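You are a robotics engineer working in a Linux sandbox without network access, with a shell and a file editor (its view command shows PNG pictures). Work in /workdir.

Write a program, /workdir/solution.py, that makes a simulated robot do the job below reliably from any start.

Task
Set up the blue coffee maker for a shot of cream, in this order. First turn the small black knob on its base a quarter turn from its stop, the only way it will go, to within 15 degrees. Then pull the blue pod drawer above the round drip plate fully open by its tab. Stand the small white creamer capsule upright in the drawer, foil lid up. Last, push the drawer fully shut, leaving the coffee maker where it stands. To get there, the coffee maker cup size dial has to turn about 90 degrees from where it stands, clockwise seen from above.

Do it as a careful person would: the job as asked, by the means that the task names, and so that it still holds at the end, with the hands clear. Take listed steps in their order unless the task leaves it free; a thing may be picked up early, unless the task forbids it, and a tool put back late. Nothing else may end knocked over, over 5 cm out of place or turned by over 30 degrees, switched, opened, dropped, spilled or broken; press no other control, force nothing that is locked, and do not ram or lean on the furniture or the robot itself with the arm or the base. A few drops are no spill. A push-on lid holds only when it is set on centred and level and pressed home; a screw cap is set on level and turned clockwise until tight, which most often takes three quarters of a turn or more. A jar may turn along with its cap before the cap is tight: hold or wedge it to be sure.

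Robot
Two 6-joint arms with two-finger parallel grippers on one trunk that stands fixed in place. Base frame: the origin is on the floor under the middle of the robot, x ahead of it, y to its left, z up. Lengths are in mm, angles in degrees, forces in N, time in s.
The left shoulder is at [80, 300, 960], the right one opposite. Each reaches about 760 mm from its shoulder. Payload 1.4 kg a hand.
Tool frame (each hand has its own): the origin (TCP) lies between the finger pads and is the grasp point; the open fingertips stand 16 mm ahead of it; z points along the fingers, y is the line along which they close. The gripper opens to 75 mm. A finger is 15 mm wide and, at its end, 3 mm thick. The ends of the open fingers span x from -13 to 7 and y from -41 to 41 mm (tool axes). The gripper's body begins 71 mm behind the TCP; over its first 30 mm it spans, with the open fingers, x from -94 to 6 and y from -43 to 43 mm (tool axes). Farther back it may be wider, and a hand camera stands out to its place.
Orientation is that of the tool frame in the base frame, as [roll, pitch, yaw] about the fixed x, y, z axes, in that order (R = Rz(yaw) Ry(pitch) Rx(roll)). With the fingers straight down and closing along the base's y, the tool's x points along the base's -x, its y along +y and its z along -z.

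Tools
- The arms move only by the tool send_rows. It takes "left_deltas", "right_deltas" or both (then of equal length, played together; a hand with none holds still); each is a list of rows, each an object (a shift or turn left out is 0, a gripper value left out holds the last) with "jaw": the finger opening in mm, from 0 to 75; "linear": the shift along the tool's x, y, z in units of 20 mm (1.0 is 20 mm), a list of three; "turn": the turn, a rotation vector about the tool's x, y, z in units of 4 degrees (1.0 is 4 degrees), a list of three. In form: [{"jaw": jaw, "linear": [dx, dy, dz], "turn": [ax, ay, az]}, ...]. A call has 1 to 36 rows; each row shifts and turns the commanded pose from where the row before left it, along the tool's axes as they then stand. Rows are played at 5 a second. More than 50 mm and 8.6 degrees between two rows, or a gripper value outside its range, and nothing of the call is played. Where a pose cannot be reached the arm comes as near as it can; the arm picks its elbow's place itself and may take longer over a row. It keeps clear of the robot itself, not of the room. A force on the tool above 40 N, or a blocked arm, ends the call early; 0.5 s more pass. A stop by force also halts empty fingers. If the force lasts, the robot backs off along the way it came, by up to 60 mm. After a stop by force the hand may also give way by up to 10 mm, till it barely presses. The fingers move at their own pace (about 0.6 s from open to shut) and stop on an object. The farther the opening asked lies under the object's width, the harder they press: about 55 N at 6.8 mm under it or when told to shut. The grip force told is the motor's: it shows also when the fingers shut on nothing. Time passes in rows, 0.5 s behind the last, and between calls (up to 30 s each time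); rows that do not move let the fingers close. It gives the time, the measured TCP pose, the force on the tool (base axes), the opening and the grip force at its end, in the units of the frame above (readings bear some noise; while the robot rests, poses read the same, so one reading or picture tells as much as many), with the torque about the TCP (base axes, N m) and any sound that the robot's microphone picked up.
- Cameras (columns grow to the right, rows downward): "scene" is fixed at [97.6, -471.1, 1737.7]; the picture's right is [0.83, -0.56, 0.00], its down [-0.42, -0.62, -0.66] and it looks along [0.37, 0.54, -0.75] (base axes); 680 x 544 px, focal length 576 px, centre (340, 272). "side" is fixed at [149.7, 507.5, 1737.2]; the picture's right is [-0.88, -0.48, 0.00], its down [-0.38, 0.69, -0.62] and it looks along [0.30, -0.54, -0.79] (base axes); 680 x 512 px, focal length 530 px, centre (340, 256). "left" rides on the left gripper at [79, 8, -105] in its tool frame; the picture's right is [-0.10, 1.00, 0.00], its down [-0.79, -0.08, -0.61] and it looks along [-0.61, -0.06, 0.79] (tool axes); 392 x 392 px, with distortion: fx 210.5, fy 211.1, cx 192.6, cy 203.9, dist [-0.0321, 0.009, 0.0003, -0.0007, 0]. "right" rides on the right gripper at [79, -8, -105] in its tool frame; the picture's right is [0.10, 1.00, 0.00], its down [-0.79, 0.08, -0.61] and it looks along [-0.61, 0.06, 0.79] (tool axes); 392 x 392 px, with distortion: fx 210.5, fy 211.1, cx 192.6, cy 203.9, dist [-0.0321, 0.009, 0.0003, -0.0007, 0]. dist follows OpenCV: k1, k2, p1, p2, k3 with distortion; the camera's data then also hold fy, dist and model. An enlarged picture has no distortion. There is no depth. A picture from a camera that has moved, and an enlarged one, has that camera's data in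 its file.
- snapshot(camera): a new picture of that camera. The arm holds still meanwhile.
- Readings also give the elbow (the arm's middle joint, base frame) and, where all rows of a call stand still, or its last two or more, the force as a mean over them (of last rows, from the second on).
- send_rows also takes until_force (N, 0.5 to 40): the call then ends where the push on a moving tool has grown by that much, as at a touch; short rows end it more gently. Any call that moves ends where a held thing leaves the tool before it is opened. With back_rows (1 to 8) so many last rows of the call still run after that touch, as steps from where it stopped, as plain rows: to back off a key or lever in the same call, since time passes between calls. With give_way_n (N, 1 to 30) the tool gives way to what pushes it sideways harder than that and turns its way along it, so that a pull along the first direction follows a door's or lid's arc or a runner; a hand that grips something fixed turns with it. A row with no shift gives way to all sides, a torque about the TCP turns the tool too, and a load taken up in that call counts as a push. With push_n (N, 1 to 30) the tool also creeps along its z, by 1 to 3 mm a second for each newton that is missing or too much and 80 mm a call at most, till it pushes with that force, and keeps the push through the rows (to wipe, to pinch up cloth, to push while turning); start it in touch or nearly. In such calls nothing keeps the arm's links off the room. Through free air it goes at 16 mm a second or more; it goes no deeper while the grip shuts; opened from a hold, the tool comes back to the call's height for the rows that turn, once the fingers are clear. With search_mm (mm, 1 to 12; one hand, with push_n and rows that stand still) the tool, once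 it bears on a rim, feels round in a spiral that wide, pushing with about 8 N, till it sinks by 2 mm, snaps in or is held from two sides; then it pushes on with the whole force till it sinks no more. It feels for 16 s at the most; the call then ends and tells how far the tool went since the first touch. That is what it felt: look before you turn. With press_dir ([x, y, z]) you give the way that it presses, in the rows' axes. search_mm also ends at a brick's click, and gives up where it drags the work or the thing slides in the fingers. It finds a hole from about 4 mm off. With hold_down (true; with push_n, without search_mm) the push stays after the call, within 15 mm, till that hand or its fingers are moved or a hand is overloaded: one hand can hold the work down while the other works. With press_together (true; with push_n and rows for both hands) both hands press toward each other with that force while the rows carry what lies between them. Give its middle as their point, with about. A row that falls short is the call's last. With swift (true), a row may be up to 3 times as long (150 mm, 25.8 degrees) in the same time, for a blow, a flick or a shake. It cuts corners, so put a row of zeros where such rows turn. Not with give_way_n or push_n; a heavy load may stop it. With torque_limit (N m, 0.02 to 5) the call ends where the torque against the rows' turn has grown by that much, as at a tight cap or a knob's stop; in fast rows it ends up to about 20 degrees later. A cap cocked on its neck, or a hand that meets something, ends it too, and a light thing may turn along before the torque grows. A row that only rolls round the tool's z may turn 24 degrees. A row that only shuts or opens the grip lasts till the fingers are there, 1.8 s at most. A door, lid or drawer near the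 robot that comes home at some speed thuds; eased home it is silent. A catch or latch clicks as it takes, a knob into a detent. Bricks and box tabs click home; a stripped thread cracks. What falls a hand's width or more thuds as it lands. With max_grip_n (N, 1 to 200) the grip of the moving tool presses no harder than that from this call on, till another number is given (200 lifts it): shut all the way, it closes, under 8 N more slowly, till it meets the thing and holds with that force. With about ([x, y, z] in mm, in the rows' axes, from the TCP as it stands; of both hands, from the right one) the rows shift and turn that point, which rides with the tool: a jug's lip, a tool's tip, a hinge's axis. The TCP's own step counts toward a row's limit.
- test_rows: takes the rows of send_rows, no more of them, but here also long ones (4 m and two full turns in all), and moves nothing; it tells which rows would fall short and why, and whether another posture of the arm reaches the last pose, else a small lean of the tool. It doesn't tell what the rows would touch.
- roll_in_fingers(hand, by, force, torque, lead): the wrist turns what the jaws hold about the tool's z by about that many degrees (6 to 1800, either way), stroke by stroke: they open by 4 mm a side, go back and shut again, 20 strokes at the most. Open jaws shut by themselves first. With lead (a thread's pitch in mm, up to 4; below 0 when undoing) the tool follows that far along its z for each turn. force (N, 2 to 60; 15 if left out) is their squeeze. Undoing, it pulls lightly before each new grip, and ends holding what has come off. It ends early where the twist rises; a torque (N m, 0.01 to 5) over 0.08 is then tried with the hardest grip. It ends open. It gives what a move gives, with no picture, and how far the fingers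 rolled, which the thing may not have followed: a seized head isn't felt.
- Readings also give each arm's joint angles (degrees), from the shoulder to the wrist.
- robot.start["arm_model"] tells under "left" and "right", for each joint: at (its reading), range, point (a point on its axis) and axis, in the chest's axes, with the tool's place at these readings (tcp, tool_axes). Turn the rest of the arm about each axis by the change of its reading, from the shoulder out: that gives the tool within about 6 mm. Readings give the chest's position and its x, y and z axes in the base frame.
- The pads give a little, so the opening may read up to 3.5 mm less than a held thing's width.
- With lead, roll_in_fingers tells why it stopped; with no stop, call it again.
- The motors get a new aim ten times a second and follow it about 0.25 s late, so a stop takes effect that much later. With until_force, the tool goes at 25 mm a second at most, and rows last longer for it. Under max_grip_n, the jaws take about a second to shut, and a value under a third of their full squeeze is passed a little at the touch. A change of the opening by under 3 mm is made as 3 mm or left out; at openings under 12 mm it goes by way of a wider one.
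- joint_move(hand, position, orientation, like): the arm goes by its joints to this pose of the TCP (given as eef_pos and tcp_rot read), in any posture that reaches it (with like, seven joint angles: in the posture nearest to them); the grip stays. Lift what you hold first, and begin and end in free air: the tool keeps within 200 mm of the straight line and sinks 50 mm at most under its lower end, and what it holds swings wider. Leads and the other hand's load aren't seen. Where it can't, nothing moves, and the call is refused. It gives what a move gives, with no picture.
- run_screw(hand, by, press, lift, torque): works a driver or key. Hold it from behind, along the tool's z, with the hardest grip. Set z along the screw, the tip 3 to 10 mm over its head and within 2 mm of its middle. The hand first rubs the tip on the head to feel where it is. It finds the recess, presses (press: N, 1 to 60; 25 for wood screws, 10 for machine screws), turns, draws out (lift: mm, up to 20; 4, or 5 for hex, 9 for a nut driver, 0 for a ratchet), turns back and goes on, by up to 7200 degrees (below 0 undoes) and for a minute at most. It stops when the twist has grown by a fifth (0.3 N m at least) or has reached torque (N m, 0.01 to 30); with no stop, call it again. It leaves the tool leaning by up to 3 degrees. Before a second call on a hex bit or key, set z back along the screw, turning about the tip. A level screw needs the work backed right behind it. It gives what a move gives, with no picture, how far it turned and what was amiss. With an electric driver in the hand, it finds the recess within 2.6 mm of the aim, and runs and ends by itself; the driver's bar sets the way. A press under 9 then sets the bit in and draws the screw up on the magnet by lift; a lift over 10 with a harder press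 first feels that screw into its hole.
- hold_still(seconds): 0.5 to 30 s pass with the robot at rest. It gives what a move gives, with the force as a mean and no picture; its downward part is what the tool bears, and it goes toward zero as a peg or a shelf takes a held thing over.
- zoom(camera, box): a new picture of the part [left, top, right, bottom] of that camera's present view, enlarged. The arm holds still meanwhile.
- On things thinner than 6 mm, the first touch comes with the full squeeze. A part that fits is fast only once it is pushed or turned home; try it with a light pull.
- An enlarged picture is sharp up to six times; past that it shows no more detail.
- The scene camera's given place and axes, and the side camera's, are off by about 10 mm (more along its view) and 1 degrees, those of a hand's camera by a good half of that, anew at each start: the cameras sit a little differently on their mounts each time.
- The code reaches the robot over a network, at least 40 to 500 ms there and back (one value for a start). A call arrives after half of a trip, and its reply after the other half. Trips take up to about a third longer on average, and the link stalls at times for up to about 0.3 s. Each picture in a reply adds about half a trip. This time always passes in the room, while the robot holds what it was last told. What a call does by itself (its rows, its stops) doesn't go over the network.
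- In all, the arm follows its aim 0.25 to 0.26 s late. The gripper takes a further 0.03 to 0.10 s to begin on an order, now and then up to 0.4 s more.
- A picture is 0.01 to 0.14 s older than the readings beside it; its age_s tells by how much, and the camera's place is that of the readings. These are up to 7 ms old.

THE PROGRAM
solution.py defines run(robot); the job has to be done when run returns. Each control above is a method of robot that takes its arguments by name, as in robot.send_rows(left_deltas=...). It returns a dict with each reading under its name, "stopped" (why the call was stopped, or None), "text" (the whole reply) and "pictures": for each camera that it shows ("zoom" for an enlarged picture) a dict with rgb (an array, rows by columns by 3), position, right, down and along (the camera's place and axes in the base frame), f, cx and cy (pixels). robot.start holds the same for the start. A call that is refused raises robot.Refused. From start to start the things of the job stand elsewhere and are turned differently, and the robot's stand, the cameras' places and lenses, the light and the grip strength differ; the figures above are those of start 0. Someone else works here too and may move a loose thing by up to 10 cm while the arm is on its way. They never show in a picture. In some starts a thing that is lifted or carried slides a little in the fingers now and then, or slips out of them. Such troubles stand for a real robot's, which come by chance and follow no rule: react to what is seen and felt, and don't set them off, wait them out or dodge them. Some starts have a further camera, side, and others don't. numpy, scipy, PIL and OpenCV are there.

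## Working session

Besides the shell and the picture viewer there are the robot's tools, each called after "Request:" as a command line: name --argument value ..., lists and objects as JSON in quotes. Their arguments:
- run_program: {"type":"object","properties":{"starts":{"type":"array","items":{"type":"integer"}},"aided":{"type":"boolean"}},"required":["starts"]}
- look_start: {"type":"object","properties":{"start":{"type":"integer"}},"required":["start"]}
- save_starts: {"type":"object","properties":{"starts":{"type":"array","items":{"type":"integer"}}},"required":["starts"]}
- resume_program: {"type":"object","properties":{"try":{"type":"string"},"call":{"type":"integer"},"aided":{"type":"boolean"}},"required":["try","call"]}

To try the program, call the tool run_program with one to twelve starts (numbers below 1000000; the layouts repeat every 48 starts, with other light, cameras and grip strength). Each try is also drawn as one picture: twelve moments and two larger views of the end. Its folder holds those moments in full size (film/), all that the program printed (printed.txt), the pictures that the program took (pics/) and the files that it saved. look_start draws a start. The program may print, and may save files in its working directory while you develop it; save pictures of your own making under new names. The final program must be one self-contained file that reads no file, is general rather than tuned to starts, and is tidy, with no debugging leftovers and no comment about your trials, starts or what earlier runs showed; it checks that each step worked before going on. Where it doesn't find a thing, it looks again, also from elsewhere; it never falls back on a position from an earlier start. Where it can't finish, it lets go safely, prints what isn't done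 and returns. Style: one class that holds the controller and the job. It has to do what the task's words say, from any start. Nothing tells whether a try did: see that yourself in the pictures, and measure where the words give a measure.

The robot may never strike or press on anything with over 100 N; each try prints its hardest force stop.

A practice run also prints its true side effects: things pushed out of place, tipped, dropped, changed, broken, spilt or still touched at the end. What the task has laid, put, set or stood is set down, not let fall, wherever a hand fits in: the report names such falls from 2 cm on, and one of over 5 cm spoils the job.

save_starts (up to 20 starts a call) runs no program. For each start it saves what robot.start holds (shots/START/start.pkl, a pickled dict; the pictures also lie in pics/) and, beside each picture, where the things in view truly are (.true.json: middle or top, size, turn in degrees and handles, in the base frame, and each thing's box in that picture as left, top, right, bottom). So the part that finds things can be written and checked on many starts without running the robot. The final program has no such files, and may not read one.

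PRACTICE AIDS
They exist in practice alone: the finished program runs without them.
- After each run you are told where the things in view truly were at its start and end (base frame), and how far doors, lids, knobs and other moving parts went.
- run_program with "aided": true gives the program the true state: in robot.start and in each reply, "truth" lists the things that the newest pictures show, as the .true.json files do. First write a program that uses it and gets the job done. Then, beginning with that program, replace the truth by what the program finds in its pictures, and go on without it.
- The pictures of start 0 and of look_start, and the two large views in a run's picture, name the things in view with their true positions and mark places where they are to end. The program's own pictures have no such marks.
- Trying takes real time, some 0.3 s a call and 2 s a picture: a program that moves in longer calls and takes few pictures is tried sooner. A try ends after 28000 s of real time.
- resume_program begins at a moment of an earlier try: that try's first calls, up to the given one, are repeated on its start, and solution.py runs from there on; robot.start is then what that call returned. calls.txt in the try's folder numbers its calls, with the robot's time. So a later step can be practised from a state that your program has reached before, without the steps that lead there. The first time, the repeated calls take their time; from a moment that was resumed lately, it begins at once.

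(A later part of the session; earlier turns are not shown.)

```bash
cd /workdir && ls && wc -l src/*.py && cat mk.sh lg.sh && cat src/a_head.py
```

```text
__pycache__
ba.pkl
base.py
dev.py
kin.py
lg.sh
mk.sh
mo.py
mont.py
pics
runs
shots
sim.py
solution.py
src
src_v1
start0
t1.py
t10.py
t11.py
t12.py
t13.py
t14.py
t15.py
t16.py
t17.py
t18.py
t19.py
t2.py
t20.py
t21.py
t22.py
t23.py
t3.py
t4.py
t5.py
t6.py
t7.py
t8.py
t9.py
tab.py
vis.py
  251 src/a_head.py
  343 src/b_vision.py
  660 src/c_job.py
   24 src/x1.py
   64 src/z_debug.py
 1342 total
#!/bin/bash
cd /workdir
{ cat src/a_head.py; echo; cat src/b_vision.py; cat src/c_job.py; for f in "$@"; do cat $f; done; } > solution.py
python3 -m py_compile solution.py
#!/bin/bash
# lg.sh run from count
grep -v "fit#\|^ *$" /workdir/runs/$1/printed.txt | awk -v p="$2" '$0 ~ p {f=1} f' | head -${3:-40} | sed 's/  */ /g; s/\[ /[/g; s/\. / /g; s/\.\]/]/g; s/ \]/]/g' | cut -c1-${4:-150}
"""Sets up the pod coffee maker: turn the dial, open the drawer, load the creamer capsule, shut the drawer.

All work is planned in the coffee maker's frame: origin under its middle, x toward its back, y to the left, z up.
A solid model of the coffee maker is fitted to the pictures. That places the fixed cameras in this frame and,
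through the hand cameras, tells how far each arm's joints truly are from their readings.
Lengths are in mm and angles in degrees; poses are 4 x 4 matrices.
"""
import itertools
from types import SimpleNamespace

import cv2
import numpy as np
from scipy.ndimage import maximum_filter
from scipy.spatial import ConvexHull
from scipy.spatial.transform import Rotation

# ---------------------------------------------------------------- poses

def spin(degrees):
    """Rotation matrix of a rotation vector, or of each of several."""
    return Rotation.from_rotvec(np.asarray(degrees, float), degrees=True).as_matrix()


def spin_of(rotation):
    """Rotation vector of a rotation matrix."""
    return Rotation.from_matrix(rotation).as_rotvec(degrees=True)


def pose_of(place=(0, 0, 0), rotation=np.eye(3)):
    pose = np.eye(4)
    pose[:3, :3], pose[:3, 3] = rotation, place
    return pose


def inverse(pose):
    return pose_of(-pose[:3, :3].T @ pose[:3, 3], pose[:3, :3].T)


def carried(pose, points):
    return np.asarray(points, float) @ pose[:3, :3].T + pose[:3, 3]


def shifted(pose, shift):
    return pose_of(pose[:3, 3] + shift, pose[:3, :3])


def level(heading):
    return np.array([np.cos(np.radians(heading)), np.sin(np.radians(heading)), 0.0])


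def tool_at(point, heading, lean, pad=(0, 0, 0)):
    """Tool pose whose fingers close level, lean from straight down toward a heading and have `pad` at a point."""
    rotation = spin([0, 0, heading]) @ spin([0, -lean, 0]) @ np.diag([-1.0, 1.0, -1.0])
    return pose_of(np.asarray(point, float) - rotation @ np.asarray(pad, float), rotation)


def heading_of(pose):
    return np.degrees(np.arctan2(-pose[0, 1], pose[1, 1]))


def lean_of(pose):
    return np.degrees(np.arccos(-pose[2, 2]))


def backed(pose, back, up):
    """A tool pose drawn back, level, against its heading, and raised."""
    ahead = np.cross(pose[:3, 1], [0, 0, 1])
    return shifted(pose, -back * ahead / np.linalg.norm(ahead) + [0, 0, up])


def between(first, last, pace, turn_pace):
    """Evenly spaced poses after the first one up to the last."""
    shift, turn = last[:3, 3] - first[:3, 3], spin_of(last[:3, :3] @ first[:3, :3].T)
    count = int(np.ceil(max(np.linalg.norm(shift) / pace, np.linalg.norm(turn) / turn_pace, 1)))
    return [pose_of(first[:3, 3] + shift * k / count, spin(turn * k / count) @ first[:3, :3])
            for k in range(1, count + 1)]


def wrapped(angle):
    return (angle + 180) % 360 - 180


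# ---------------------------------------------------------------- arms

MOVING = [0, 1, 3, 4, 5, 6]
ELBOW = 2
LEAST_ELBOW = 24.0
STRAIGHTEST = 4.0
FRICTION = np.array([0.17, 0.65, 0.45, 0.35, 0.35, 0.25])


def read_pose(reading, hand):
    return pose_of(reading[hand + "_eef_pos"],
                   Rotation.from_euler("xyz", reading[hand + "_tcp_rot"], degrees=True).as_matrix())


def chain_of(start, hand):
    """The joint axes of an arm in the base frame, at the readings of the start."""
    model = start["arm_model"][hand]
    chest = pose_of(start["chest position"], np.array(start["chest axes"], float).T)
    at, limits, points, axes = (np.array(model[key], float)[MOVING] for key in ("at", "range", "point", "axis"))
    limits[ELBOW, 0] = LEAST_ELBOW
    tool = chest @ pose_of(model["tcp"], Rotation.from_matrix(np.array(model["tool_axes"]).T).as_matrix())
    return SimpleNamespace(at=at, limits=limits, points=carried(chest, points), axes=axes @ chest[:3, :3].T, tool=tool)


def forward(chain, joints):
    """Tool pose, and its shift and turn for each degree of each joint."""
    pose, points, axes = np.eye(4), [], []
    for point, axis, turn in zip(chain.points, chain.axes, spin(chain.axes * (joints - chain.at)[:, None])):
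        points.append(carried(pose, point))
        axes.append(pose[:3, :3] @ axis)
        pose = pose @ pose_of(point - turn @ point, turn)
    tool = pose @ chain.tool
    return tool, np.c_[np.radians(np.cross(axes, tool[:3, 3] - points)), axes].T


def solve(chain, target, joints):
    """Joint angles near the given ones that bring the tool to a pose, or nearest to it, and how far they miss it."""
    weights = np.array([1, 1, 1, 3, 3, 3.0])
    for _ in range(30):
        tool, slopes = forward(chain, joints)
        miss = weights * np.r_[target[:3, 3] - tool[:3, 3], spin_of(target[:3, :3] @ tool[:3, :3].T)]
        slopes = slopes * weights[:, None]
        step = np.linalg.solve(slopes.T @ slopes + 0.01 * np.eye(6), slopes.T @ miss)
        if joints[ELBOW] + step[ELBOW] < STRAIGHTEST:
            bend = STRAIGHTEST - joints[ELBOW]
            others = np.delete(slopes, ELBOW, 1)
            step = np.linalg.solve(others.T @ others + 0.01 * np.eye(5), others.T @ (miss - bend * slopes[:, ELBOW]))
            step = np.insert(step, ELBOW, bend)
        if np.abs(step).max() < 0.003:
            break
        joints = joints + step * min(1, 20 / np.abs(step).max())
    return joints, np.linalg.norm(miss)


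# ---------------------------------------------------------------- shapes

BLUE, OTHER, FOIL, CUP, AIR = range(5)


def block(xs, ys, zs, radius=0.0):
    """Corners of a box with rounded edges."""
    octant = np.array([(i, j, 3 - i - j) for i in range(4) for j in range(4 - i)], float)
    octant /= np.linalg.norm(octant, axis=1, keepdims=True)
    spans = np.array([xs, ys, zs], float)
    corner = np.ptp(spans, axis=1) / 2 - radius + radius * octant
    return np.vstack([spans.mean(1) + corner * signs for signs in itertools.product((-1, 1), repeat=3)])


def lathe(x, y, *rings, count=32):
    """Points on upright rings, each given as (radius, height)."""
    angles = np.linspace(0, 2 * np.pi, count, endpoint=False)
    return np.vstack([np.c_[x + r * np.cos(angles), y + r * np.sin(angles), np.full(count, z)] for r, z in rings])


def solid(material, corners):
    planes = np.unique(np.round(ConvexHull(corners).equations, 5), axis=0)
    return SimpleNamespace(material=material, corners=corners, planes=planes)


def slid(part, shift):
    planes = np.c_[part.planes[:, :3], part.planes[:, 3] - part.planes[:, :3] @ shift]
    return SimpleNamespace(material=part.material, corners=part.corners + shift, planes=planes)


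KNOB = np.array([-77.0, 36.1, 45.2])
KNOB_TOP = 49.5
TAB = np.array([-85.0, 0.0, 169.5])
DRAWER_FACE = np.array([-68.6, 0.0, 170.0])
TRAVEL = 95.0
TRAY_FLOOR = np.array([-11.0, 0.0, 158.0])
COUNTER = -3.0
CAPSULE_HEIGHT = 24.0
CAPSULE_RADIUS = 19.0
MIDDLE = np.array([-40.0, 0.0, 110.0])

HOUSING = [
    solid(BLUE, block((-97.8, 98.7), (-62.3, 62.3), (0.1, 34), 13.3)),
    solid(BLUE, block((54.6, 98), (-57.9, 57.9), (30, 269.6), 16.2)),
    solid(BLUE, lathe(-6.7, 0, (60.2, 186.6), (60.2, 222.8))),
    solid(OTHER, lathe(-6.7, 0, (61.1, 222.8), (61.1, 258), (59.5, 281.3))),
    solid(OTHER, block((-80, -60), (-15, 15), (272, 280))),
    solid(BLUE, block((-36.8, 62), (45.7, 53.7), (147.6, 187), 1.5)),
    solid(BLUE, block((-36.8, 62), (-53.7, -45.7), (147.6, 187), 1.5)),
    solid(OTHER, lathe(*KNOB[:2], (7.6, 41.2), (9.6, 43.2), (9.6, 47.1), (7.6, 49.1), count=16)),
    solid(OTHER, lathe(*KNOB[:2], (4.8, 34), (4.8, 41.2), count=16)),
    solid(OTHER, lathe(-78, -38.2, (8.8, 34), (8.8, 38.9), count=16)),
]
DRAWER = [
    solid(BLUE, block((-68.6, -62.2), (-45.1, 45.1), (151.9, 188.3), 2)),
    solid(BLUE, block((-94.9, -67.6), (-12.2, 12.2), (162.7, 176.4), 3.7)),
    solid(OTHER, np.minimum(block((-62.2, 38), (-41.5, 41.5), (154.5, 195), 7), [np.inf, np.inf, 185])),
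]
HOLLOW_DRAWER = DRAWER[:2] + [solid(OTHER, block(*spans)) for spans in (
    ((-62.2, 38), (-41.5, 41.5), (154.5, 158)), ((34, 38), (-41.5, 41.5), (154.5, 185)),
    ((-62.2, 38), (38, 41.5), (154.5, 185)), ((-62.2, 38), (-41.5, -38), (154.5, 185)))]
CAPSULE = [
    solid(FOIL, lathe(0, 0, (CAPSULE_RADIUS, 22.7), (CAPSULE_RADIUS, CAPSULE_HEIGHT))),
    solid(CUP, lathe(0, 0, (13, 0), (16, 22.7))),
]

# One finger in the tool frame, y counted from its pad: the outline that the hand camera sees, and its bulk.
FINGER_OUTLINE = np.array([[7.6, 25.6, -55], [7.2, 7.5, -10.8], [7.2, 2.7, 16.3], [6.8, 0, 16], [-6.1, -0.4, 13],
                           [-44.1, 1.9, -28]])
FINGER_BULK = np.vstack([FINGER_OUTLINE, [[-70, 0, -45], [-70, 25, -55], [7, 0, -60], [7, 26, -58]]])
PALM = block((-94, 0), (-65, 65), (-75, -63))
FINGER_PROFILE = np.array([[7, 16], [-4, 16], [-44, -26], [-60, -41], [-80, -49], [-94, -51], [-94, -61], [7, -61]])

CAPSULE_POINTS = np.vstack([part.corners for part in CAPSULE])
FIXED_PARTS = range(len(HOUSING))
DRAWER_FRONT = [len(HOUSING), len(HOUSING) + 1]


def machine_parts(opened, drawer=DRAWER):
    return HOUSING + [slid(part, np.array([-opened, 0, 0])) for part in drawer]


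def on_both_fingers(points, width):
    return [points * [1, side, 1] + [0, side * width / 2, 0] for side in (1, -1)]


def lattice(xs, ys, zs, gap=14.0):
    axes = [np.linspace(low, high, int((high - low) / gap) + 2) for low, high in (xs, ys, zs)]
    return np.array(list(itertools.product(*axes)))


def hand_points(width, mount):
    """Points on the fingers, the gripper, the wrist and the camera, in the tool frame."""
    profile = np.vstack([np.linspace(a, b, int(np.linalg.norm(b - a) / 5) + 1, endpoint=False)
                         for a, b in zip(FINGER_PROFILE, np.roll(FINGER_PROFILE, -1, 0))])
    thickness = np.interp(profile[:, 1], [-61, -11, 16], [30, 7.5, 3])
    finger = np.vstack([np.c_[profile[:, 0], share * thickness, profile[:, 1]] for share in (0, 0.5, 1)])
    return np.vstack(on_both_fingers(finger, width) + [
        lattice((-94, 6), (-48, 48), (-85, -72)),
        lattice((-105, -72), (-14, 14), (-115, -85)),
        lathe(-43, 0, *[(31, z) for z in range(-260, -85, 15)], count=12),
        lattice((-120, -60), (-35, 35), (-270, -170), 25),
        lattice((-10, 70), (-12, 12), (-120, -110)),
        carried(mount, lattice((-12, 12), (-12, 12), (-26, -2))),
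    ])


def clearance(points, parts):
    """Distance of each point from the nearest solid or the counter, up to 60 mm."""
    least = np.minimum(points[:, 2] - COUNTER, 60)
    for part in parts:
        near = ((points > part.corners.min(0) - 60) & (points < part.corners.max(0) + 60)).all(1)
        least[near] = np.minimum(least[near], (points[near] @ part.planes[:, :3].T + part.planes[:, 3]).max(1))
    return least
```

```bash
cd /workdir && cat src/b_vision.py
```

```text
# ---------------------------------------------------------------- pictures

BLUE_STEP = np.array([-1.0, 0.0, 1.0])
DARK_STEP = np.full(3, -1 / 6)


def camera_of(picture):
    """Pose of a picture's camera as it is given, in the base frame."""
    left, _, right = np.linalg.svd(np.array([picture["right"], picture["down"], picture["along"]], float).T)
    return pose_of(picture["position"], left @ right)


def view_of(picture):
    rgb = cv2.GaussianBlur(picture["rgb"].astype(np.float32), (0, 0), 0.8)
    return SimpleNamespace(f=picture["f"], centre=np.array([picture["cx"], picture["cy"]]), rgb=rgb,
                           logs=np.log(rgb + 12), size=np.array(rgb.shape[1::-1]),
                           hidden=np.zeros(rgb.shape[:2], np.uint8))


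def project(view, camera, points):
    local = (points - camera[:3, 3]) @ camera[:3, :3]
    return view.centre + view.f * local[..., :2] / np.maximum(local[..., 2:], 1)


def rays(view, camera, pixels):
    return np.c_[(pixels - view.centre) / view.f, np.ones(len(pixels))] @ camera[:3, :3].T


def sample(image, pixels):
    return cv2.remap(image, pixels.astype(np.float32), None, cv2.INTER_LINEAR, borderMode=cv2.BORDER_REPLICATE)


def in_sight(view, pixels, border=6):
    inside = ((pixels > border) & (pixels < view.size - 1 - border)).all(-1)
    index = np.clip(np.round(pixels).astype(int), 0, view.size - 1)
    return inside & (view.hidden[index[..., 1], index[..., 0]] == 0)


def hide(view, camera, points, margin):
    """Marks the part of a view that a convex body covers as telling nothing."""
    hull = cv2.convexHull(project(view, camera, points).astype(np.int32))
    cv2.fillConvexPoly(view.hidden, hull, 1)
    cv2.polylines(view.hidden, [hull], True, 1, int(2 * margin) + 1)


def first_hit(parts, view, camera, pixels):
    """Index of the solid that each pixel shows, or -1."""
    directions = rays(view, camera, pixels)
    depth, index = np.full(len(pixels), np.inf), np.full(len(pixels), -1)
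    for number, part in enumerate(parts):
        corners = project(view, camera, part.corners)
        near = np.flatnonzero(((pixels >= corners.min(0)) & (pixels <= corners.max(0))).all(1))
        slope = directions[near] @ part.planes[:, :3].T
        meets = -(part.planes[:, :3] @ camera[:3, 3] + part.planes[:, 3]) / np.where(slope == 0, 1e-9, slope)
        enters, leaves = np.where(slope < 0, meets, 0).max(1), np.where(slope >= 0, meets, np.inf).min(1)
        hit = (enters < leaves) & (enters < depth[near])
        depth[near[hit]], index[near[hit]] = enters[hit], number
    return index


def contours(parts, view, camera, drawn=None, gap=5):
    """Visible outlines of solids: points, outward picture normals, and the materials inside and outside."""
    found = []
    for number in range(len(parts)) if drawn is None else drawn:
        corners = parts[number].corners
        pixels = project(view, camera, corners)
        start = cv2.convexHull(pixels.astype(np.float32), returnPoints=False)[:, 0]
        end = np.roll(start, -1)
        sides = pixels[end] - pixels[start]
        lengths = np.linalg.norm(sides, axis=1) + 1e-9
        run = np.r_[0, np.cumsum(lengths)]
        at = np.linspace(0, run[-1], int(np.clip(run[-1] / gap, 24, 600)), endpoint=False)
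        side = np.searchsorted(run, at, "right") - 1
        normals = sides[side, ::-1] * [1, -1] / lengths[side, None]
        normals *= np.sign(np.sum(normals * (pixels[start[side]] - pixels[start].mean(0)), 1))[:, None]
        first, last, share = corners[start[side]], corners[end[side]], (at - run[side]) / lengths[side]
        depths = [np.maximum((points - camera[:3, 3]) @ camera[:3, 2], 1) for points in (first, last)]
        share = share * depths[0] / (share * depths[0] + (1 - share) * depths[1])
        found.append(np.c_[first + share[:, None] * (last - first), normals, np.full(len(at), number)])
    found = np.vstack(found)
    points, normals, numbers = found[:, :3], found[:, 3:5], found[:, 5]
    pixels = project(view, camera, points)
    hits = first_hit(parts, view, camera, np.vstack([pixels + k * normals for k in (-0.3, 0.7, -2.5, 2.5)]))
    hits = hits.reshape(4, -1)
    inner, outer, deep, wide = np.array([part.material for part in parts] + [AIR])[hits]
    keep = (hits[0] == numbers) & (inner == deep) & (outer == wide) & (inner != outer)
    return points[keep], normals[keep], inner[keep], outer[keep]


def blue_edges(parts, drawn=None):
    """Edge model of where blue parts meet anything else. Its normals point away from the blue."""
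    def outline(view, camera):
        points, normals, inner, outer = contours(parts, view, camera, drawn)
        keep = (inner == BLUE) | (outer == BLUE)
        return points[keep], (normals * np.where(inner == BLUE, 1, -1)[:, None])[keep]
    return SimpleNamespace(outline=outline, step=BLUE_STEP, pivot=MIDDLE)


def capsule_edges(drawn=None):
    """Edge model of the capsule, on a ground of any colour."""
    def outline(view, camera):
        points, normals, _, outer = contours(CAPSULE, view, camera, drawn, gap=4)
        return points[outer == AIR], normals[outer == AIR]
    return SimpleNamespace(outline=outline, step=None, pivot=np.array([0, 0, CAPSULE_HEIGHT]))


def finger_edges(width):
    """Edge model of the dark fingers in their own hand's camera."""
    def outline(view, camera):
        points, normals = [], []
        for side, line in zip((1, -1), on_both_fingers(FINGER_OUTLINE, width)):
            for first, last, count in zip(line, line[1:], (14, 10, 3, 5, 20)):
                along = np.diff(project(view, camera, np.array([first, last])), axis=0)[0]
                points.append(first + (np.arange(count)[:, None] + 0.5) / count * (last - first))
                normals.append(np.tile(side * along[::-1] * [-1, 1] / np.linalg.norm(along), (count, 1)))
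        return np.vstack(points), np.vstack(normals)
    return SimpleNamespace(outline=outline, step=DARK_STEP, pivot=np.array([79.0, 0, -105]))


def find_edges(view, model, camera, reach):
    """Looks along each outline normal for the edge: points, normals, offsets in pixels and strengths from 0 to 1."""
    points, normals = model.outline(view, camera)
    pixels = project(view, camera, points)
    seen = in_sight(view, pixels)
    points, normals, pixels = points[seen], normals[seen], pixels[seen]
    if not len(points):
        return points, normals, np.zeros(0), np.zeros(0)
    offsets = np.arange(-reach - 3, reach + 4)
    probes = pixels[:, None] + offsets[:, None] * normals[:, None]
    across = (normals[:, ::-1] * [1, -1])[:, None]
    logs, rgb = (sum(sample(image, probes + k * across) for k in (-1, 0, 1)) / 3 for image in (view.logs, view.rgb))
    middle = np.arange(3, len(offsets) - 3)
    steps = sum(logs[:, middle - k] - logs[:, middle + k] for k in (1, 2, 3)) / 3
    steps = np.abs(steps).max(2) if model.step is None else steps @ model.step
    best = np.argmax(np.minimum(steps, 0.25 + 0.2 * steps) * (1 - 0.3 * (offsets[middle] / reach) ** 2), 1)
    rows = np.arange(len(points))
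    profile = rgb[rows[:, None], middle[best, None] + np.arange(-3, 4)]
    profile -= profile[:, -1:]
    inside = np.einsum("ijk,ik->ij", profile, profile[:, 0]) / (np.sum(profile[:, 0] ** 2, 1, keepdims=True) + 1e-6)
    return (points, normals, offsets[middle[best]] + np.clip(inside, 0, 1).sum(1) - 3.5,
            np.clip((steps[rows, best] - 0.04) / 0.12, 0, 1))


def sensitivity(view, camera, points, normals, pivot):
    """Pixels along the normals for each mm and degree that the model moves about its pivot."""
    local = (points - camera[:3, 3]) @ camera[:3, :3]
    depth = np.maximum(local[:, 2:], 1)
    pull = np.c_[normals, -np.sum(normals * local[:, :2] / depth, 1)] * view.f / depth @ camera[:3, :3].T
    return np.c_[pull, np.radians(np.cross(points - pivot, pull))]


def displaced(camera, motion, pivot):
    """The camera in the frame of a model that has made a motion (shift, rotation vector) about its pivot."""
    rotation = spin(motion[3:])
    return inverse(pose_of(pivot + motion[:3] - rotation @ pivot, rotation)) @ camera


def motion_between(camera, later, pivot):
    change = camera @ inverse(later)
    return np.r_[carried(change, pivot) - pivot, spin_of(change[:3, :3])]


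def edge_field(view, step, blur):
    """Direction of the colour step at each pixel, with a length near 1 on clear edges."""
    logs = cv2.GaussianBlur(view.logs, (0, 0), blur)
    slopes = np.stack([cv2.Sobel(logs, -1, 1, 0), cv2.Sobel(logs, -1, 0, 1)], -1) * blur / 8
    if step is None:
        strongest = np.argmax(np.sum(slopes ** 2, -1), -1)[..., None, None]
        field = np.take_along_axis(slopes, strongest, 2)[:, :, 0]
    else:
        field = -np.einsum("ijkl,k->ijl", slopes, step)
    field /= np.linalg.norm(field, axis=2, keepdims=True) + 0.03
    field[view.hidden > 0] = 0
    field[[0, -1]] = field[:, [0, -1]] = 0
    return field


def match(view, model, camera, reach, scales, rolls=(0,), blur=3):
    """Best shifted, scaled and rolled copy of the outline: its score, points and pixels."""
    points, normals = model.outline(view, camera)
    every = len(points) // 250 + 1
    points, normals = points[::every], normals[::every]
    if len(points) < 8:
        return 0.0, points, None
    pixels, field = project(view, camera, points), edge_field(view, model.step, blur)
    axis = np.arange(-(reach // blur), reach // blur + 1) * blur
    shifts = np.array(list(itertools.product(axis, axis)))
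    best = (-np.inf,)
    for scale, roll in itertools.product(scales, rolls):
        turn = spin([0, 0, roll])[:2, :2].T
        copies = pixels.mean(0) + scale * (pixels - pixels.mean(0)) @ turn + shifts[:, None]
        index = np.clip(np.round(copies).astype(int), 0, view.size - 1)
        agreement = np.einsum("ijk,jk->ij", field[index[..., 1], index[..., 0]], normals @ turn)
        scores = (np.abs(agreement) if model.step is None else agreement).mean(1)
        if scores.max() > best[0]:
            best = scores.max(), points, copies[np.argmax(scores)]
    return best


def align(view, model, prior, stiffness, points, pixels):
    """The camera near the prior one that shows the points at the pixels."""
    camera = prior
    for _ in range(4):
        slopes = np.vstack([sensitivity(view, camera, points, np.tile(axis, (len(points), 1)), model.pivot)
                            for axis in np.eye(2)])
        misses = (pixels - project(view, camera, points)).T.ravel()
        weight = 0.3 / len(points)
        pull = weight * slopes.T @ misses - stiffness @ motion_between(prior, camera, model.pivot)
        camera = displaced(camera, np.linalg.solve(weight * slopes.T @ slopes + stiffness, pull), model.pivot)
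    return camera


def refine(view, model, camera, prior, stiffness):
    """Draws the outline onto the picture's edges. The quality is the share of it that ends on a clear edge."""
    result = SimpleNamespace(camera=camera, quality=0.0, count=0, information=np.zeros((6, 6)))
    for reach in (10, 7, 5, 4, 3, 3):
        points, normals, offsets, strengths = find_edges(view, model, camera, reach)
        if len(points) < 12:
            return SimpleNamespace(camera=camera, quality=0.0, count=0, information=np.zeros((6, 6)))
        slopes = sensitivity(view, camera, points, normals, model.pivot)
        drift, motion = motion_between(prior, camera, model.pivot), np.zeros(6)
        for spread in np.maximum(reach / np.array([1, 2, 3, 4, 4]), 1.3):
            weights = 0.15 * strengths / (1 + ((offsets - slopes @ motion) / spread) ** 2) ** 2
            information = slopes.T @ (slopes * weights[:, None])
            motion = np.linalg.solve(information + stiffness, slopes.T @ (weights * offsets) - stiffness @ drift)
        camera = displaced(camera, motion, model.pivot)
        quality = np.mean(strengths * (np.abs(offsets - slopes @ motion) < 1.6))
        result = SimpleNamespace(camera=camera, quality=quality, count=len(points), information=information)
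    return result


def fit(view, model, prior, covariance, reach, scales=(0.94, 1, 1.06), rolls=(0,)):
    """Fits an edge model both from the prior camera and from the best match within reach; gives the better fit."""
    stiffness = np.linalg.inv(covariance)
    starts = [prior]
    _, points, pixels = match(view, model, prior, int(reach), scales, rolls)
    if pixels is not None:
        starts.append(align(view, model, prior, stiffness, points, pixels))
    return max((refine(view, model, start, prior, stiffness) for start in starts), key=lambda found: found.quality)


def spread(*deviations):
    return np.diag(np.square(np.array(deviations, float)))


def search_machine(view, camera, opened):
    """Looks for the coffee maker among the blue patches of a whole picture: the camera in its frame, or None."""
    blueness = cv2.GaussianBlur(view.logs @ BLUE_STEP, (0, 0), 2)
    mask = cv2.morphologyEx(np.uint8(blueness > np.median(blueness) + 0.22), cv2.MORPH_OPEN, np.ones((5, 5)))
    _, _, stats, centres = cv2.connectedComponentsWithStats(mask)
    model, loose = blue_edges(machine_parts(opened)), np.linalg.inv(spread(300, 300, 300, 1, 1, 6))
    best = None
    for patch in 1 + np.argsort(-stats[1:, cv2.CC_STAT_AREA])[:4]:
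        if stats[patch, cv2.CC_STAT_AREA] < 500:
            break
        depth = view.f * 165 / np.sqrt(stats[patch, cv2.CC_STAT_AREA])
        middle = camera[:3, 3] + depth * rays(view, camera, centres[patch][None])[0]
        guesses = []
        for yaw in range(-72, 73, 12):
            turn = spin([0, 0, yaw])
            prior = inverse(pose_of(middle - turn @ [25, 0, 130], turn)) @ camera
            guesses.append((prior, *match(view, model, prior, 45, 1.07 ** np.arange(-5, 6))))
        for prior, _, points, pixels in sorted(guesses, key=lambda guess: -guess[1])[:3]:
            if pixels is not None:
                start = align(view, model, prior, loose, points, pixels)
                found = refine(view, model, start, start, loose)
                if best is None or found.quality > best.quality:
                    best = found
        if best is not None and best.quality > 0.5:
            break
    return best.camera if best is not None and best.quality > 0.35 else None


def flattened(view, camera, middle, half, pitch):
    """A level square about a point as seen from above: its colours, which of them are seen, and their places."""
    axis = np.arange(-half, half + pitch / 2, pitch)
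    places = np.asarray(middle, float) + np.stack([*np.meshgrid(axis, axis), np.zeros((len(axis),) * 2)], -1)
    pixels = project(view, camera, places)
    return sample(view.rgb, pixels), in_sight(view, pixels, 1), places


def pointer_angle(view, camera):
    """Heading of the white mark on the knob, or None where it is not clearly seen."""
    top = np.r_[KNOB[:2], KNOB_TOP]
    rgb, seen, places = flattened(view, camera, top, 16, 0.2)
    offsets, grey = places[..., :2] - top[:2], rgb.min(2)
    radius = np.linalg.norm(offsets, axis=2)
    thin = cv2.morphologyEx(grey, cv2.MORPH_TOPHAT, cv2.getStructuringElement(cv2.MORPH_ELLIPSE, (25, 25)))
    bright = np.percentile(thin[radius < 8], 97)
    if not seen[radius < 9].all() or bright < 0.6 * np.median(grey[radius < 7]) + 20:
        return None
    _, labels = cv2.connectedComponents(np.uint8((thin > bright / 2) & (radius < 9.5)))
    central = labels[(radius < 7) & (labels > 0)]
    if not len(central):
        return None
    mark = offsets[labels == np.bincount(central).argmax()]
    if not 6 < len(mark) * 0.04 < 35:
        return None
    variances, axes = np.linalg.eigh(np.cov(mark.T))
    middle, axis = mark.mean(0), axes[:, 1] * np.sign(axes[:, 1] @ mark.mean(0))
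    if variances[1] < 2.5 * variances[0] or axis @ middle < 0.8 * np.hypot(*middle):
        return None
    return np.degrees(np.arctan2(axis[1], axis[0]))


def drawer_opening(view, camera):
    """How far the drawer's front stands out, or None where it is not clearly seen."""
    stiffness, best = np.linalg.inv(spread(8, 1.5, 1.5, 0.3, 0.3, 0.3)), (0, 0, None)
    for opened in np.linspace(0, TRAVEL, 13):
        model = blue_edges(machine_parts(opened), DRAWER_FRONT)
        found = refine(view, model, camera, camera, stiffness)
        if found.quality * found.count > best[0] * best[1]:
            best = found.quality, found.count, opened - motion_between(camera, found.camera, TAB - [opened, 0, 0])[0]
    return best[2] if best[0] > 0.45 else None


def disc_candidates(view, camera, middle, half, count):
    """Places in a level square where a bright disc of the capsule lid's size may lie, the likeliest first."""
    pitch = 1.5
    rgb, seen, places = flattened(view, camera, middle, half + 25, pitch)
    flat = SimpleNamespace(logs=np.log(rgb + 12), hidden=np.uint8(~seen))
    field, grey = edge_field(flat, None, 1), rgb.mean(2)
    rim, face = np.zeros(grey.shape), []
    for heading in range(0, 360, 15):
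        outward = level(heading)[:2]
        at_rim, within = (tuple(-np.round(outward[::-1] * radius / pitch).astype(int)) for radius in (19, 14.5))
        rim += np.abs(np.roll(field @ outward, at_rim, (0, 1))) / 24
        face.append(np.roll(grey, within, (0, 1)))
    score = rim * np.clip(np.percentile(face, 25, axis=0) / np.percentile(view.rgb, 95) / 0.65, 0, 1) ** 2
    score[np.abs(places - middle).max(2) > half] = 0
    peaks = (score == maximum_filter(score, 15)) & (score > 0.3)
    return places[peaks][np.argsort(-score[peaks])[:count]]


def shows_print(view, camera):
    """Whether a capsule seen from above bears the dark print of its foil lid on an even, light ground."""
    rgb, _, places = flattened(view, camera, [0, 0, CAPSULE_HEIGHT], 18, 0.3)
    grey, radius = rgb.mean(2), np.linalg.norm(places[..., :2], axis=2)
    ground = np.percentile(grey[radius < 17], 70)
    dark = grey < 0.75 * ground
    return ground > 60 and 0.06 < dark[radius < 11].mean() < 0.7 and dark[(radius > 16) & (radius < 17.5)].mean() < 0.3
```

```bash
cd /workdir && sed -n 1,340p src/c_job.py
```

```text
# ---------------------------------------------------------------- the job

SIDES = {"left": 1, "right": -1}
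WIDE = 75.0
PICK_WIDTH = 58.0
KNOB_PAD = (2.5, 0, 8)
TAB_PAD = (0, 0, 9)
FINGERTIP = (1.5, 0, 16)
CAPSULE_PAD = (1.5, 0, 9)
FLANGE = np.array([0, 0, CAPSULE_HEIGHT - 0.7])
LID = np.array([0, 0, CAPSULE_HEIGHT])
HANDOVERS = [np.array([x, y, COUNTER]) for x, y in ((-120, -135), (-140, -135), (-140, -120), (-140, -105))]
AMPLE = 20.0
VANTAGES = {"left": [((-220, 90, 175), -25, 62), ((-195, 25, 150), -8, 60), ((-185, 75, 115), -35, 55),
                     ((-210, 0, 200), 0, 72)],
            "right": [((-235, -190, 160), 35, 60), ((-165, -180, 115), 40, 52), ((-250, -130, 110), 20, 58),
                      ((-200, -240, 140), 50, 60)]}


class CoffeeJob:
    """Controller of both arms and the steps of the job. What cannot be done raises RuntimeError."""

    def __init__(self, robot):
        start = robot.start
        self.robot, self.reading = robot, start
        self.lenses = {name: view_of(picture) for name, picture in start["pictures"].items()}
        self.arms = {}
        for hand in SIDES:
            chain, mount = chain_of(start, hand), inverse(read_pose(start, hand)) @ camera_of(start["pictures"][hand])
            self.arms[hand] = SimpleNamespace(
                chain=chain, aim=read_pose(start, hand), given=mount, mount=mount, calibrated=False, up=False,
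                state=np.array([0, 0, 0, 0, 0, 1, -1, 2, 0, 0.0]), looked_from=chain.at, oriented=False,
                covariance=spread(18, 18, 14, 1.5, 1.5, 1.5, 1.5, 2.5, 2.5, 2.5), load=None, source=None)
        self.fixed, self.anchors = {}, {}
        self.dial_stop = None
        self.turned = 0.0
        self.opened = 0.0
        self.urge = 0.0
        self.foot = None
        self.errand = None
        self.placed = False

    # ------------------------------------------------------------ where the arms are

    def machine(self, hand):
        """The coffee maker's pose in the base frame, as this arm has come to know it."""
        state = self.arms[hand].state
        return pose_of(state[:3], spin([0, 0, state[3]]))

    def joints(self, hand):
        """Joint readings, made to agree with the finer reading of the tool's pose."""
        angles = np.array(self.reading[hand + "_joint angles"], float)[MOVING]
        return solve(self.arms[hand].chain, read_pose(self.reading, hand), angles)[0]

    def tool(self, hand):
        arm = self.arms[hand]
        return inverse(self.machine(hand)) @ forward(arm.chain, self.joints(hand) + arm.state[4:])[0]

    def camera(self, name):
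        return self.fixed[name] if name in self.fixed else self.tool(name) @ self.arms[name].mount

    def width(self, hand):
        return self.reading[hand + "_width"]

    # ------------------------------------------------------------ planning

    def slack(self, hand, pose):
        """Degrees that the joints keep from their limits at a pose; below zero where it is out of reach."""
        arm = self.arms[hand]
        joints, miss = solve(arm.chain, self.machine(hand) @ pose, arm.chain.at)
        joints = joints - arm.state[4:]
        return min((joints - arm.chain.limits[:, 0]).min(), (arm.chain.limits[:, 1] - joints).min()) - miss

    def leaned(self, hand, pose):
        """The pose, leaned farther about its TCP as far as the arm needs to reach it."""
        for extra in range(0, 37, 3):
            trial = pose @ pose_of(rotation=spin([0, -extra, 0]))
            if self.slack(hand, trial) > 8:
                return trial
        return pose

    def room(self, hand, poses, width, parts, load=None):
        """Clearance of the hand from some solids and the counter at each pose; AMPLE or more is plenty."""
        points = hand_points(width, self.arms[hand].given)
        if load is not None:
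            points = np.vstack([points, carried(load, CAPSULE_POINTS)])
        plenty = np.interp(np.linalg.norm(points, axis=1), [25, 120], [6, 16])
        return np.array([AMPLE * (clearance(carried(pose, points), parts) / plenty).min() for pose in poses])

    def easiest(self, hand, poses, width, opened, around=((0, 0),)):
        """Of some poses the first that is well within reach and clear of things, or else the best one.

        Gives it with its merit. Clearance also counts for the pose drawn back and up by the pairs of `around`.
        """
        best, parts = SimpleNamespace(pose=poses[0], merit=-np.inf), machine_parts(opened, HOLLOW_DRAWER)
        for pose in poses:
            merit = self.slack(hand, pose)
            if merit > best.merit:
                merit = min(merit, *self.room(hand, [backed(pose, *step) for step in around], width, parts))
            if merit > best.merit:
                best = SimpleNamespace(pose=pose, merit=merit)
            if merit >= AMPLE:
                break
        return best

    def plan_pick(self, hand, foot, opened):
        outward = foot - carried(inverse(self.machine(hand)), self.arms[hand].chain.points[1])
        heading = np.degrees(np.arctan2(outward[1], outward[0]))
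        poses = [tool_at(foot + FLANGE, heading + turn, lean, CAPSULE_PAD)
                 for lean in (52, 54, 48, 56, 58) for turn in (0, 10, -10, 20, -20, 35, -35)]
        return self.easiest(hand, poses, PICK_WIDTH, opened, ((0, 0), (0, 20), (20, 12), (55, 25), (90, 35)))

    def plan_place(self, hand):
        floor = TRAY_FLOOR - [TRAVEL, 0, 0]
        poses = [tool_at(floor + FLANGE + [0, 0, 0.2 * (lean - 55)], -SIDES[hand] * heading, lean, CAPSULE_PAD)
                 for lean in range(58, 80, 3) for heading in (4, 12, 20, 28)]
        return self.easiest(hand, poses, 46, TRAVEL, ((0, 0), (0, 25)))

    # ------------------------------------------------------------ moving

    def send(self, hand, aims, jaw=None, **options):
        """Commands poses in the base frame, one a row; tells whether the arm was not stopped."""
        arm, rows = self.arms[hand], []
        for goal in aims:
            for aim in between(arm.aim, goal, 45, 8):
                step, arm.aim = inverse(arm.aim) @ aim, aim
                rows.append({"linear": (step[:3, 3] / 20).tolist(), "turn": (spin_of(step[:3, :3]) / 4).tolist()})
        if jaw is not None:
            rows[0]["jaw"] = float(jaw)
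        for first in range(0, len(rows), 36):
            self.reading = self.robot.send_rows(**{hand + "_deltas": rows[first:first + 36]}, **options)
            if self.reading["stopped"]:
                arm.aim = read_pose(self.reading, hand)
                return False
        return True

    def follow(self, hand, poses, jaw=None):
        """Takes the tool through closely spaced poses. The command leads each joint by what friction holds it back."""
        arm, machine, joints = self.arms[hand], self.machine(hand), self.joints(hand)
        lead, aims = solve(arm.chain, arm.aim, joints)[0] - joints, []
        for pose in poses:
            goal = solve(arm.chain, machine @ pose, joints + arm.state[4:])[0] - arm.state[4:]
            lead = np.clip(lead + 5 * (goal - joints), np.clip(lead, -1.8 * FRICTION, -FRICTION),
                           np.clip(lead, FRICTION, 1.8 * FRICTION))
            joints = goal
            aims.append(forward(arm.chain, joints + lead)[0])
        if not self.send(hand, aims, jaw):
            raise RuntimeError(f"the {hand} arm was stopped: {self.reading['stopped']}")

    def move(self, hand, *targets, pace=20, jaw=None):
        """Straight moves through the targets, by `pace` mm a row."""
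        corners = [self.tool(hand), *targets]
        self.follow(hand, [pose for first, last in zip(corners, targets)
                           for pose in between(first, last, pace, pace / 4)], jaw)

    def grip(self, hand, jaw, force=200):
        """Lets the arm go slack where it is and moves the fingers; gives their opening."""
        here = read_pose(self.reading, hand)
        if jaw > self.width(hand):
            self.send(hand, [here])
        self.send(hand, [here] * 4, jaw, max_grip_n=force)
        return self.width(hand)

    def travel(self, hand, target, jaw=None):
        """Goes to a pose by the way that best keeps clear of the coffee maker, the capsule and the counter."""
        self.rise(hand)
        arm, width = self.arms[hand], max(self.width(hand), jaw or 0)
        parts = machine_parts(self.opened, HOLLOW_DRAWER)
        if arm.load is None and self.foot is not None:
            parts += [slid(part, self.foot) for part in CAPSULE]

        def cost(first, last):
            poses = between(first, last, 18, 10)
            risk = np.exp(-np.maximum(self.room(hand, poses, width, parts, arm.load), -40) / 7).mean()
            return (np.linalg.norm(last[:3, 3] - first[:3, 3]) + len(poses)) * (1 + 100 * risk)

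        if self.slack(hand, target) < -8 or self.room(hand, [target], width, parts, arm.load)[0] < -5:
            raise RuntimeError(f"the {hand} arm cannot get to where it is needed")
        corners = []
        for end in (self.tool(hand), target):
            asides = [self.leaned(hand, backed(end, back, up))
                      for back, up in ((0, 40), (0, 200), (60, 0), (50, 60), (130, 20))]
            corners.append([(end, 0)] + [(pose, cost(end, pose)) for pose in asides if self.slack(hand, pose) > 0])
        ways = [(out + cost(first, last) + back, first, last) for (first, out), (last, back) in itertools.product(*corners)]
        _, first, last = min(ways, key=lambda way: way[0])
        self.move(hand, first, last, target, pace=25 if arm.load is None else 15, jaw=jaw)

    def settle(self, hand, target, tolerance=1.5, tries=2):
        """Corrects the pose, which friction leaves a little off, until the tool is on target."""
        for _ in range(tries):
            miss = inverse(self.tool(hand)) @ target
            if np.linalg.norm(miss[:3, 3]) < tolerance and np.linalg.norm(spin_of(miss[:3, :3])) < 1.5:
                return
            self.move(hand, target, pace=6)

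    def reach(self, hand, target):
        """Moves in on a pose at the coffee maker from close by, looking on the way."""
        start = self.tool(hand)
        self.move(hand, shifted(target, 0.25 * (start - target)[:3, 3]), pace=8)
        self.look(hand)
        self.move(hand, target, pace=4)
        self.settle(hand, target)

    def stairs(self, hand):
        """Poses from the arm's place at the start, below the counter's top, to one above and before the counter."""
        arm, side = self.arms[hand], SIDES[hand]
        poses = (forward(arm.chain, arm.chain.at + arm.state[4:])[0], tool_at([330, 290 * side, 965], 0, 25),
                 tool_at([370, 280 * side, 1090], -10 * side, 55))
        return [inverse(self.machine(hand)) @ pose for pose in poses]

    def rise(self, hand):
        """Raises a parked arm, after parking the other one."""
        if not self.arms[hand].up:
            for other in SIDES:
                self.park(other)
            self.move(hand, *self.stairs(hand)[1:], pace=25)
            self.arms[hand].up = True

    def park(self, hand):
        """Takes an arm back to where it started, clear of the work and of the fixed cameras' views."""
        if self.arms[hand].up:
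            home, halfway, raised = self.stairs(hand)
            self.travel(hand, raised, WIDE)
            self.arms[hand].up = False
            self.move(hand, halfway, home, pace=25)

    # ------------------------------------------------------------ seeing

    def zoom(self, name, box):
        return view_of(self.robot.zoom(camera=name, box=[int(round(edge)) for edge in box])["pictures"]["zoom"])

    def masked(self, name, view):
        """The view with the camera's own hand and its load hidden."""
        if name in self.arms:
            arm = self.arms[name]
            bodies = on_both_fingers(FINGER_BULK, self.width(name)) + [PALM]
            for body in bodies + ([] if arm.load is None else [carried(arm.load, CAPSULE_POINTS)]):
                hide(view, arm.mount, body, view.f / 60)
        return view

    def overview(self, name):
        return self.masked(name, self.zoom(name, np.r_[0, 0, self.lenses[name].size]))

    def close_up(self, name, point, half):
        """Enlarged view round a point from a fixed camera or a hand's; None where the point is out of its view."""
        camera, lens = self.camera(name), self.lenses[name]
        centre, depth = project(lens, camera, point), (point - camera[:3, 3]) @ camera[:3, 2]
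        if depth < 40 or not in_sight(lens, centre):
            return None
        half = np.clip(half * lens.f / depth, lens.size[1] / 14, lens.size[1] / 2 - 1)
        centre = np.clip(centre, half, lens.size - half)
        return self.masked(name, self.zoom(name, np.r_[centre - half, centre + half]))

    def survey(self):
        """Places the fixed cameras anew in the coffee maker's frame. Where it has moved, tells the arms and says so."""
        for name, picture in self.robot.start["pictures"].items():
            if name not in SIDES and (name not in self.fixed or self.refit(name) is None):
                camera = search_machine(self.overview(name), camera_of(picture), self.opened)
                if camera is not None:
                    self.fixed[name] = camera
                    self.refit(name)
        shifts = [anchor @ inverse(self.fixed[name]) for name, anchor in self.anchors.items()]
        shift = np.mean([[*pose[:2, 3], heading_of(pose)] for pose in shifts] or [np.zeros(3)], axis=0)
        moved = np.linalg.norm(shift * [1, 1, 2.5]) > 10
        if moved:
            for hand, arm in self.arms.items():
                arm.state[:4] = np.r_[carried(self.machine(hand), [*shift[:2], 0]), arm.state[3] + shift[2]]
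                arm.covariance, arm.oriented = arm.covariance + spread(10, 10, 1, 2, *np.zeros(6)), False
        self.anchors = dict(self.fixed) if moved else {**self.fixed, **self.anchors}
        return moved

    def find_machine(self):
        """Gives both arms a first idea of where the coffee maker stands, from the fixed cameras or else a hand's."""
        self.survey()
        places = [camera_of(self.robot.start["pictures"][name]) @ inverse(self.fixed[name]) for name in self.fixed]
        for hand in SIDES:
            if not places:
                self.move(hand, *self.stairs(hand)[1:], pace=25)
                camera = search_machine(self.overview(hand), self.camera(hand), self.opened)
                places += [] if camera is None else [self.camera(hand) @ inverse(camera)]
                self.move(hand, *self.stairs(hand)[1::-1], pace=25)
        if not places:
            raise RuntimeError("the coffee maker was not found")
        place = np.mean(places, axis=0)
        for arm in self.arms.values():
            arm.state[:4] = np.r_[place[:3, 3], heading_of(place)]

    def refit(self, name):
        """Places a fixed camera anew from an enlarged picture; gives that view, or None where the fit is poor."""
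        view = self.close_up(name, np.array([-30.0, 0, 140]), 190)
        if view is None:
            return None
        found = fit(view, blue_edges(machine_parts(self.opened), FIXED_PARTS), self.fixed[name],
                    spread(12, 12, 8, 0.7, 0.7, 3), 30, scales=(0.98, 1, 1.02))
        if found.quality < 0.35:
            return None
        self.fixed[name] = found.camera
        return view

    def calibrate(self, hand):
        """Finds from the outline of the open fingers how the hand's camera truly sits."""
        arm = self.arms[hand]
        view = self.zoom(hand, (96, 122, 296, 322))
        found = fit(view, finger_edges(self.width(hand)), arm.given, spread(9, 9, 9, 0.5, 0.5, 0.5), 0.14 * view.f,
                    scales=(0.88, 0.94, 1, 1.06, 1.12))
        if found.quality > 0.5:
            arm.mount, arm.calibrated = found.camera, True

    def look(self, hand):
        """Fits the coffee maker in the hand's camera and corrects the arm's model by it; tells whether it fitted."""
        arm, joints = self.arms[hand], self.joints(hand)
        drift = 0.1 + 0.02 * np.abs(joints - arm.looked_from)
        arm.covariance = arm.covariance + spread(0.7, 0.7, 0.5, 0.15, *drift)
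        arm.looked_from = joints
        prior, state, slopes = self.camera(hand), arm.state, []
        for nudge in 0.1 * np.eye(len(state)):
            arm.state = state + nudge
            slopes.append(motion_between(prior, self.camera(hand), MIDDLE) / 0.1)
        arm.state, slopes = state, np.array(slopes).T
        expected = slopes @ arm.covariance @ slopes.T
        unsure = np.sqrt(np.trace(expected[:3, :3])) > 15
        found = fit(self.overview(hand), blue_edges(machine_parts(self.opened)), prior, expected, 48 if unsure else 15,
                    1.06 ** np.arange(-3, 4) if unsure else (0.97, 1, 1.03), (-5, 0, 5) if unsure else (0,))
        if found.quality < 0.35 or found.count < 40:
            return False
        gain = arm.covariance @ slopes.T @ np.linalg.inv(expected)
        for _ in range(3):
            arm.state = arm.state + gain @ motion_between(self.camera(hand), found.camera, MIDDLE)
        left = np.linalg.inv(np.linalg.inv(expected) + found.information)
        arm.covariance = arm.covariance - gain @ (expected - left) @ gain.T
        return True

    def confirm(self, hand):
        """Looks before going close to the coffee maker; where it does not fit, makes sure that it has not moved."""
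        if not self.look(hand) and self.survey():
            raise RuntimeError("the coffee maker has moved")

    def vantages(self, hand):
        """Takes the hand to one place after another from which its camera makes out the coffee maker."""
```

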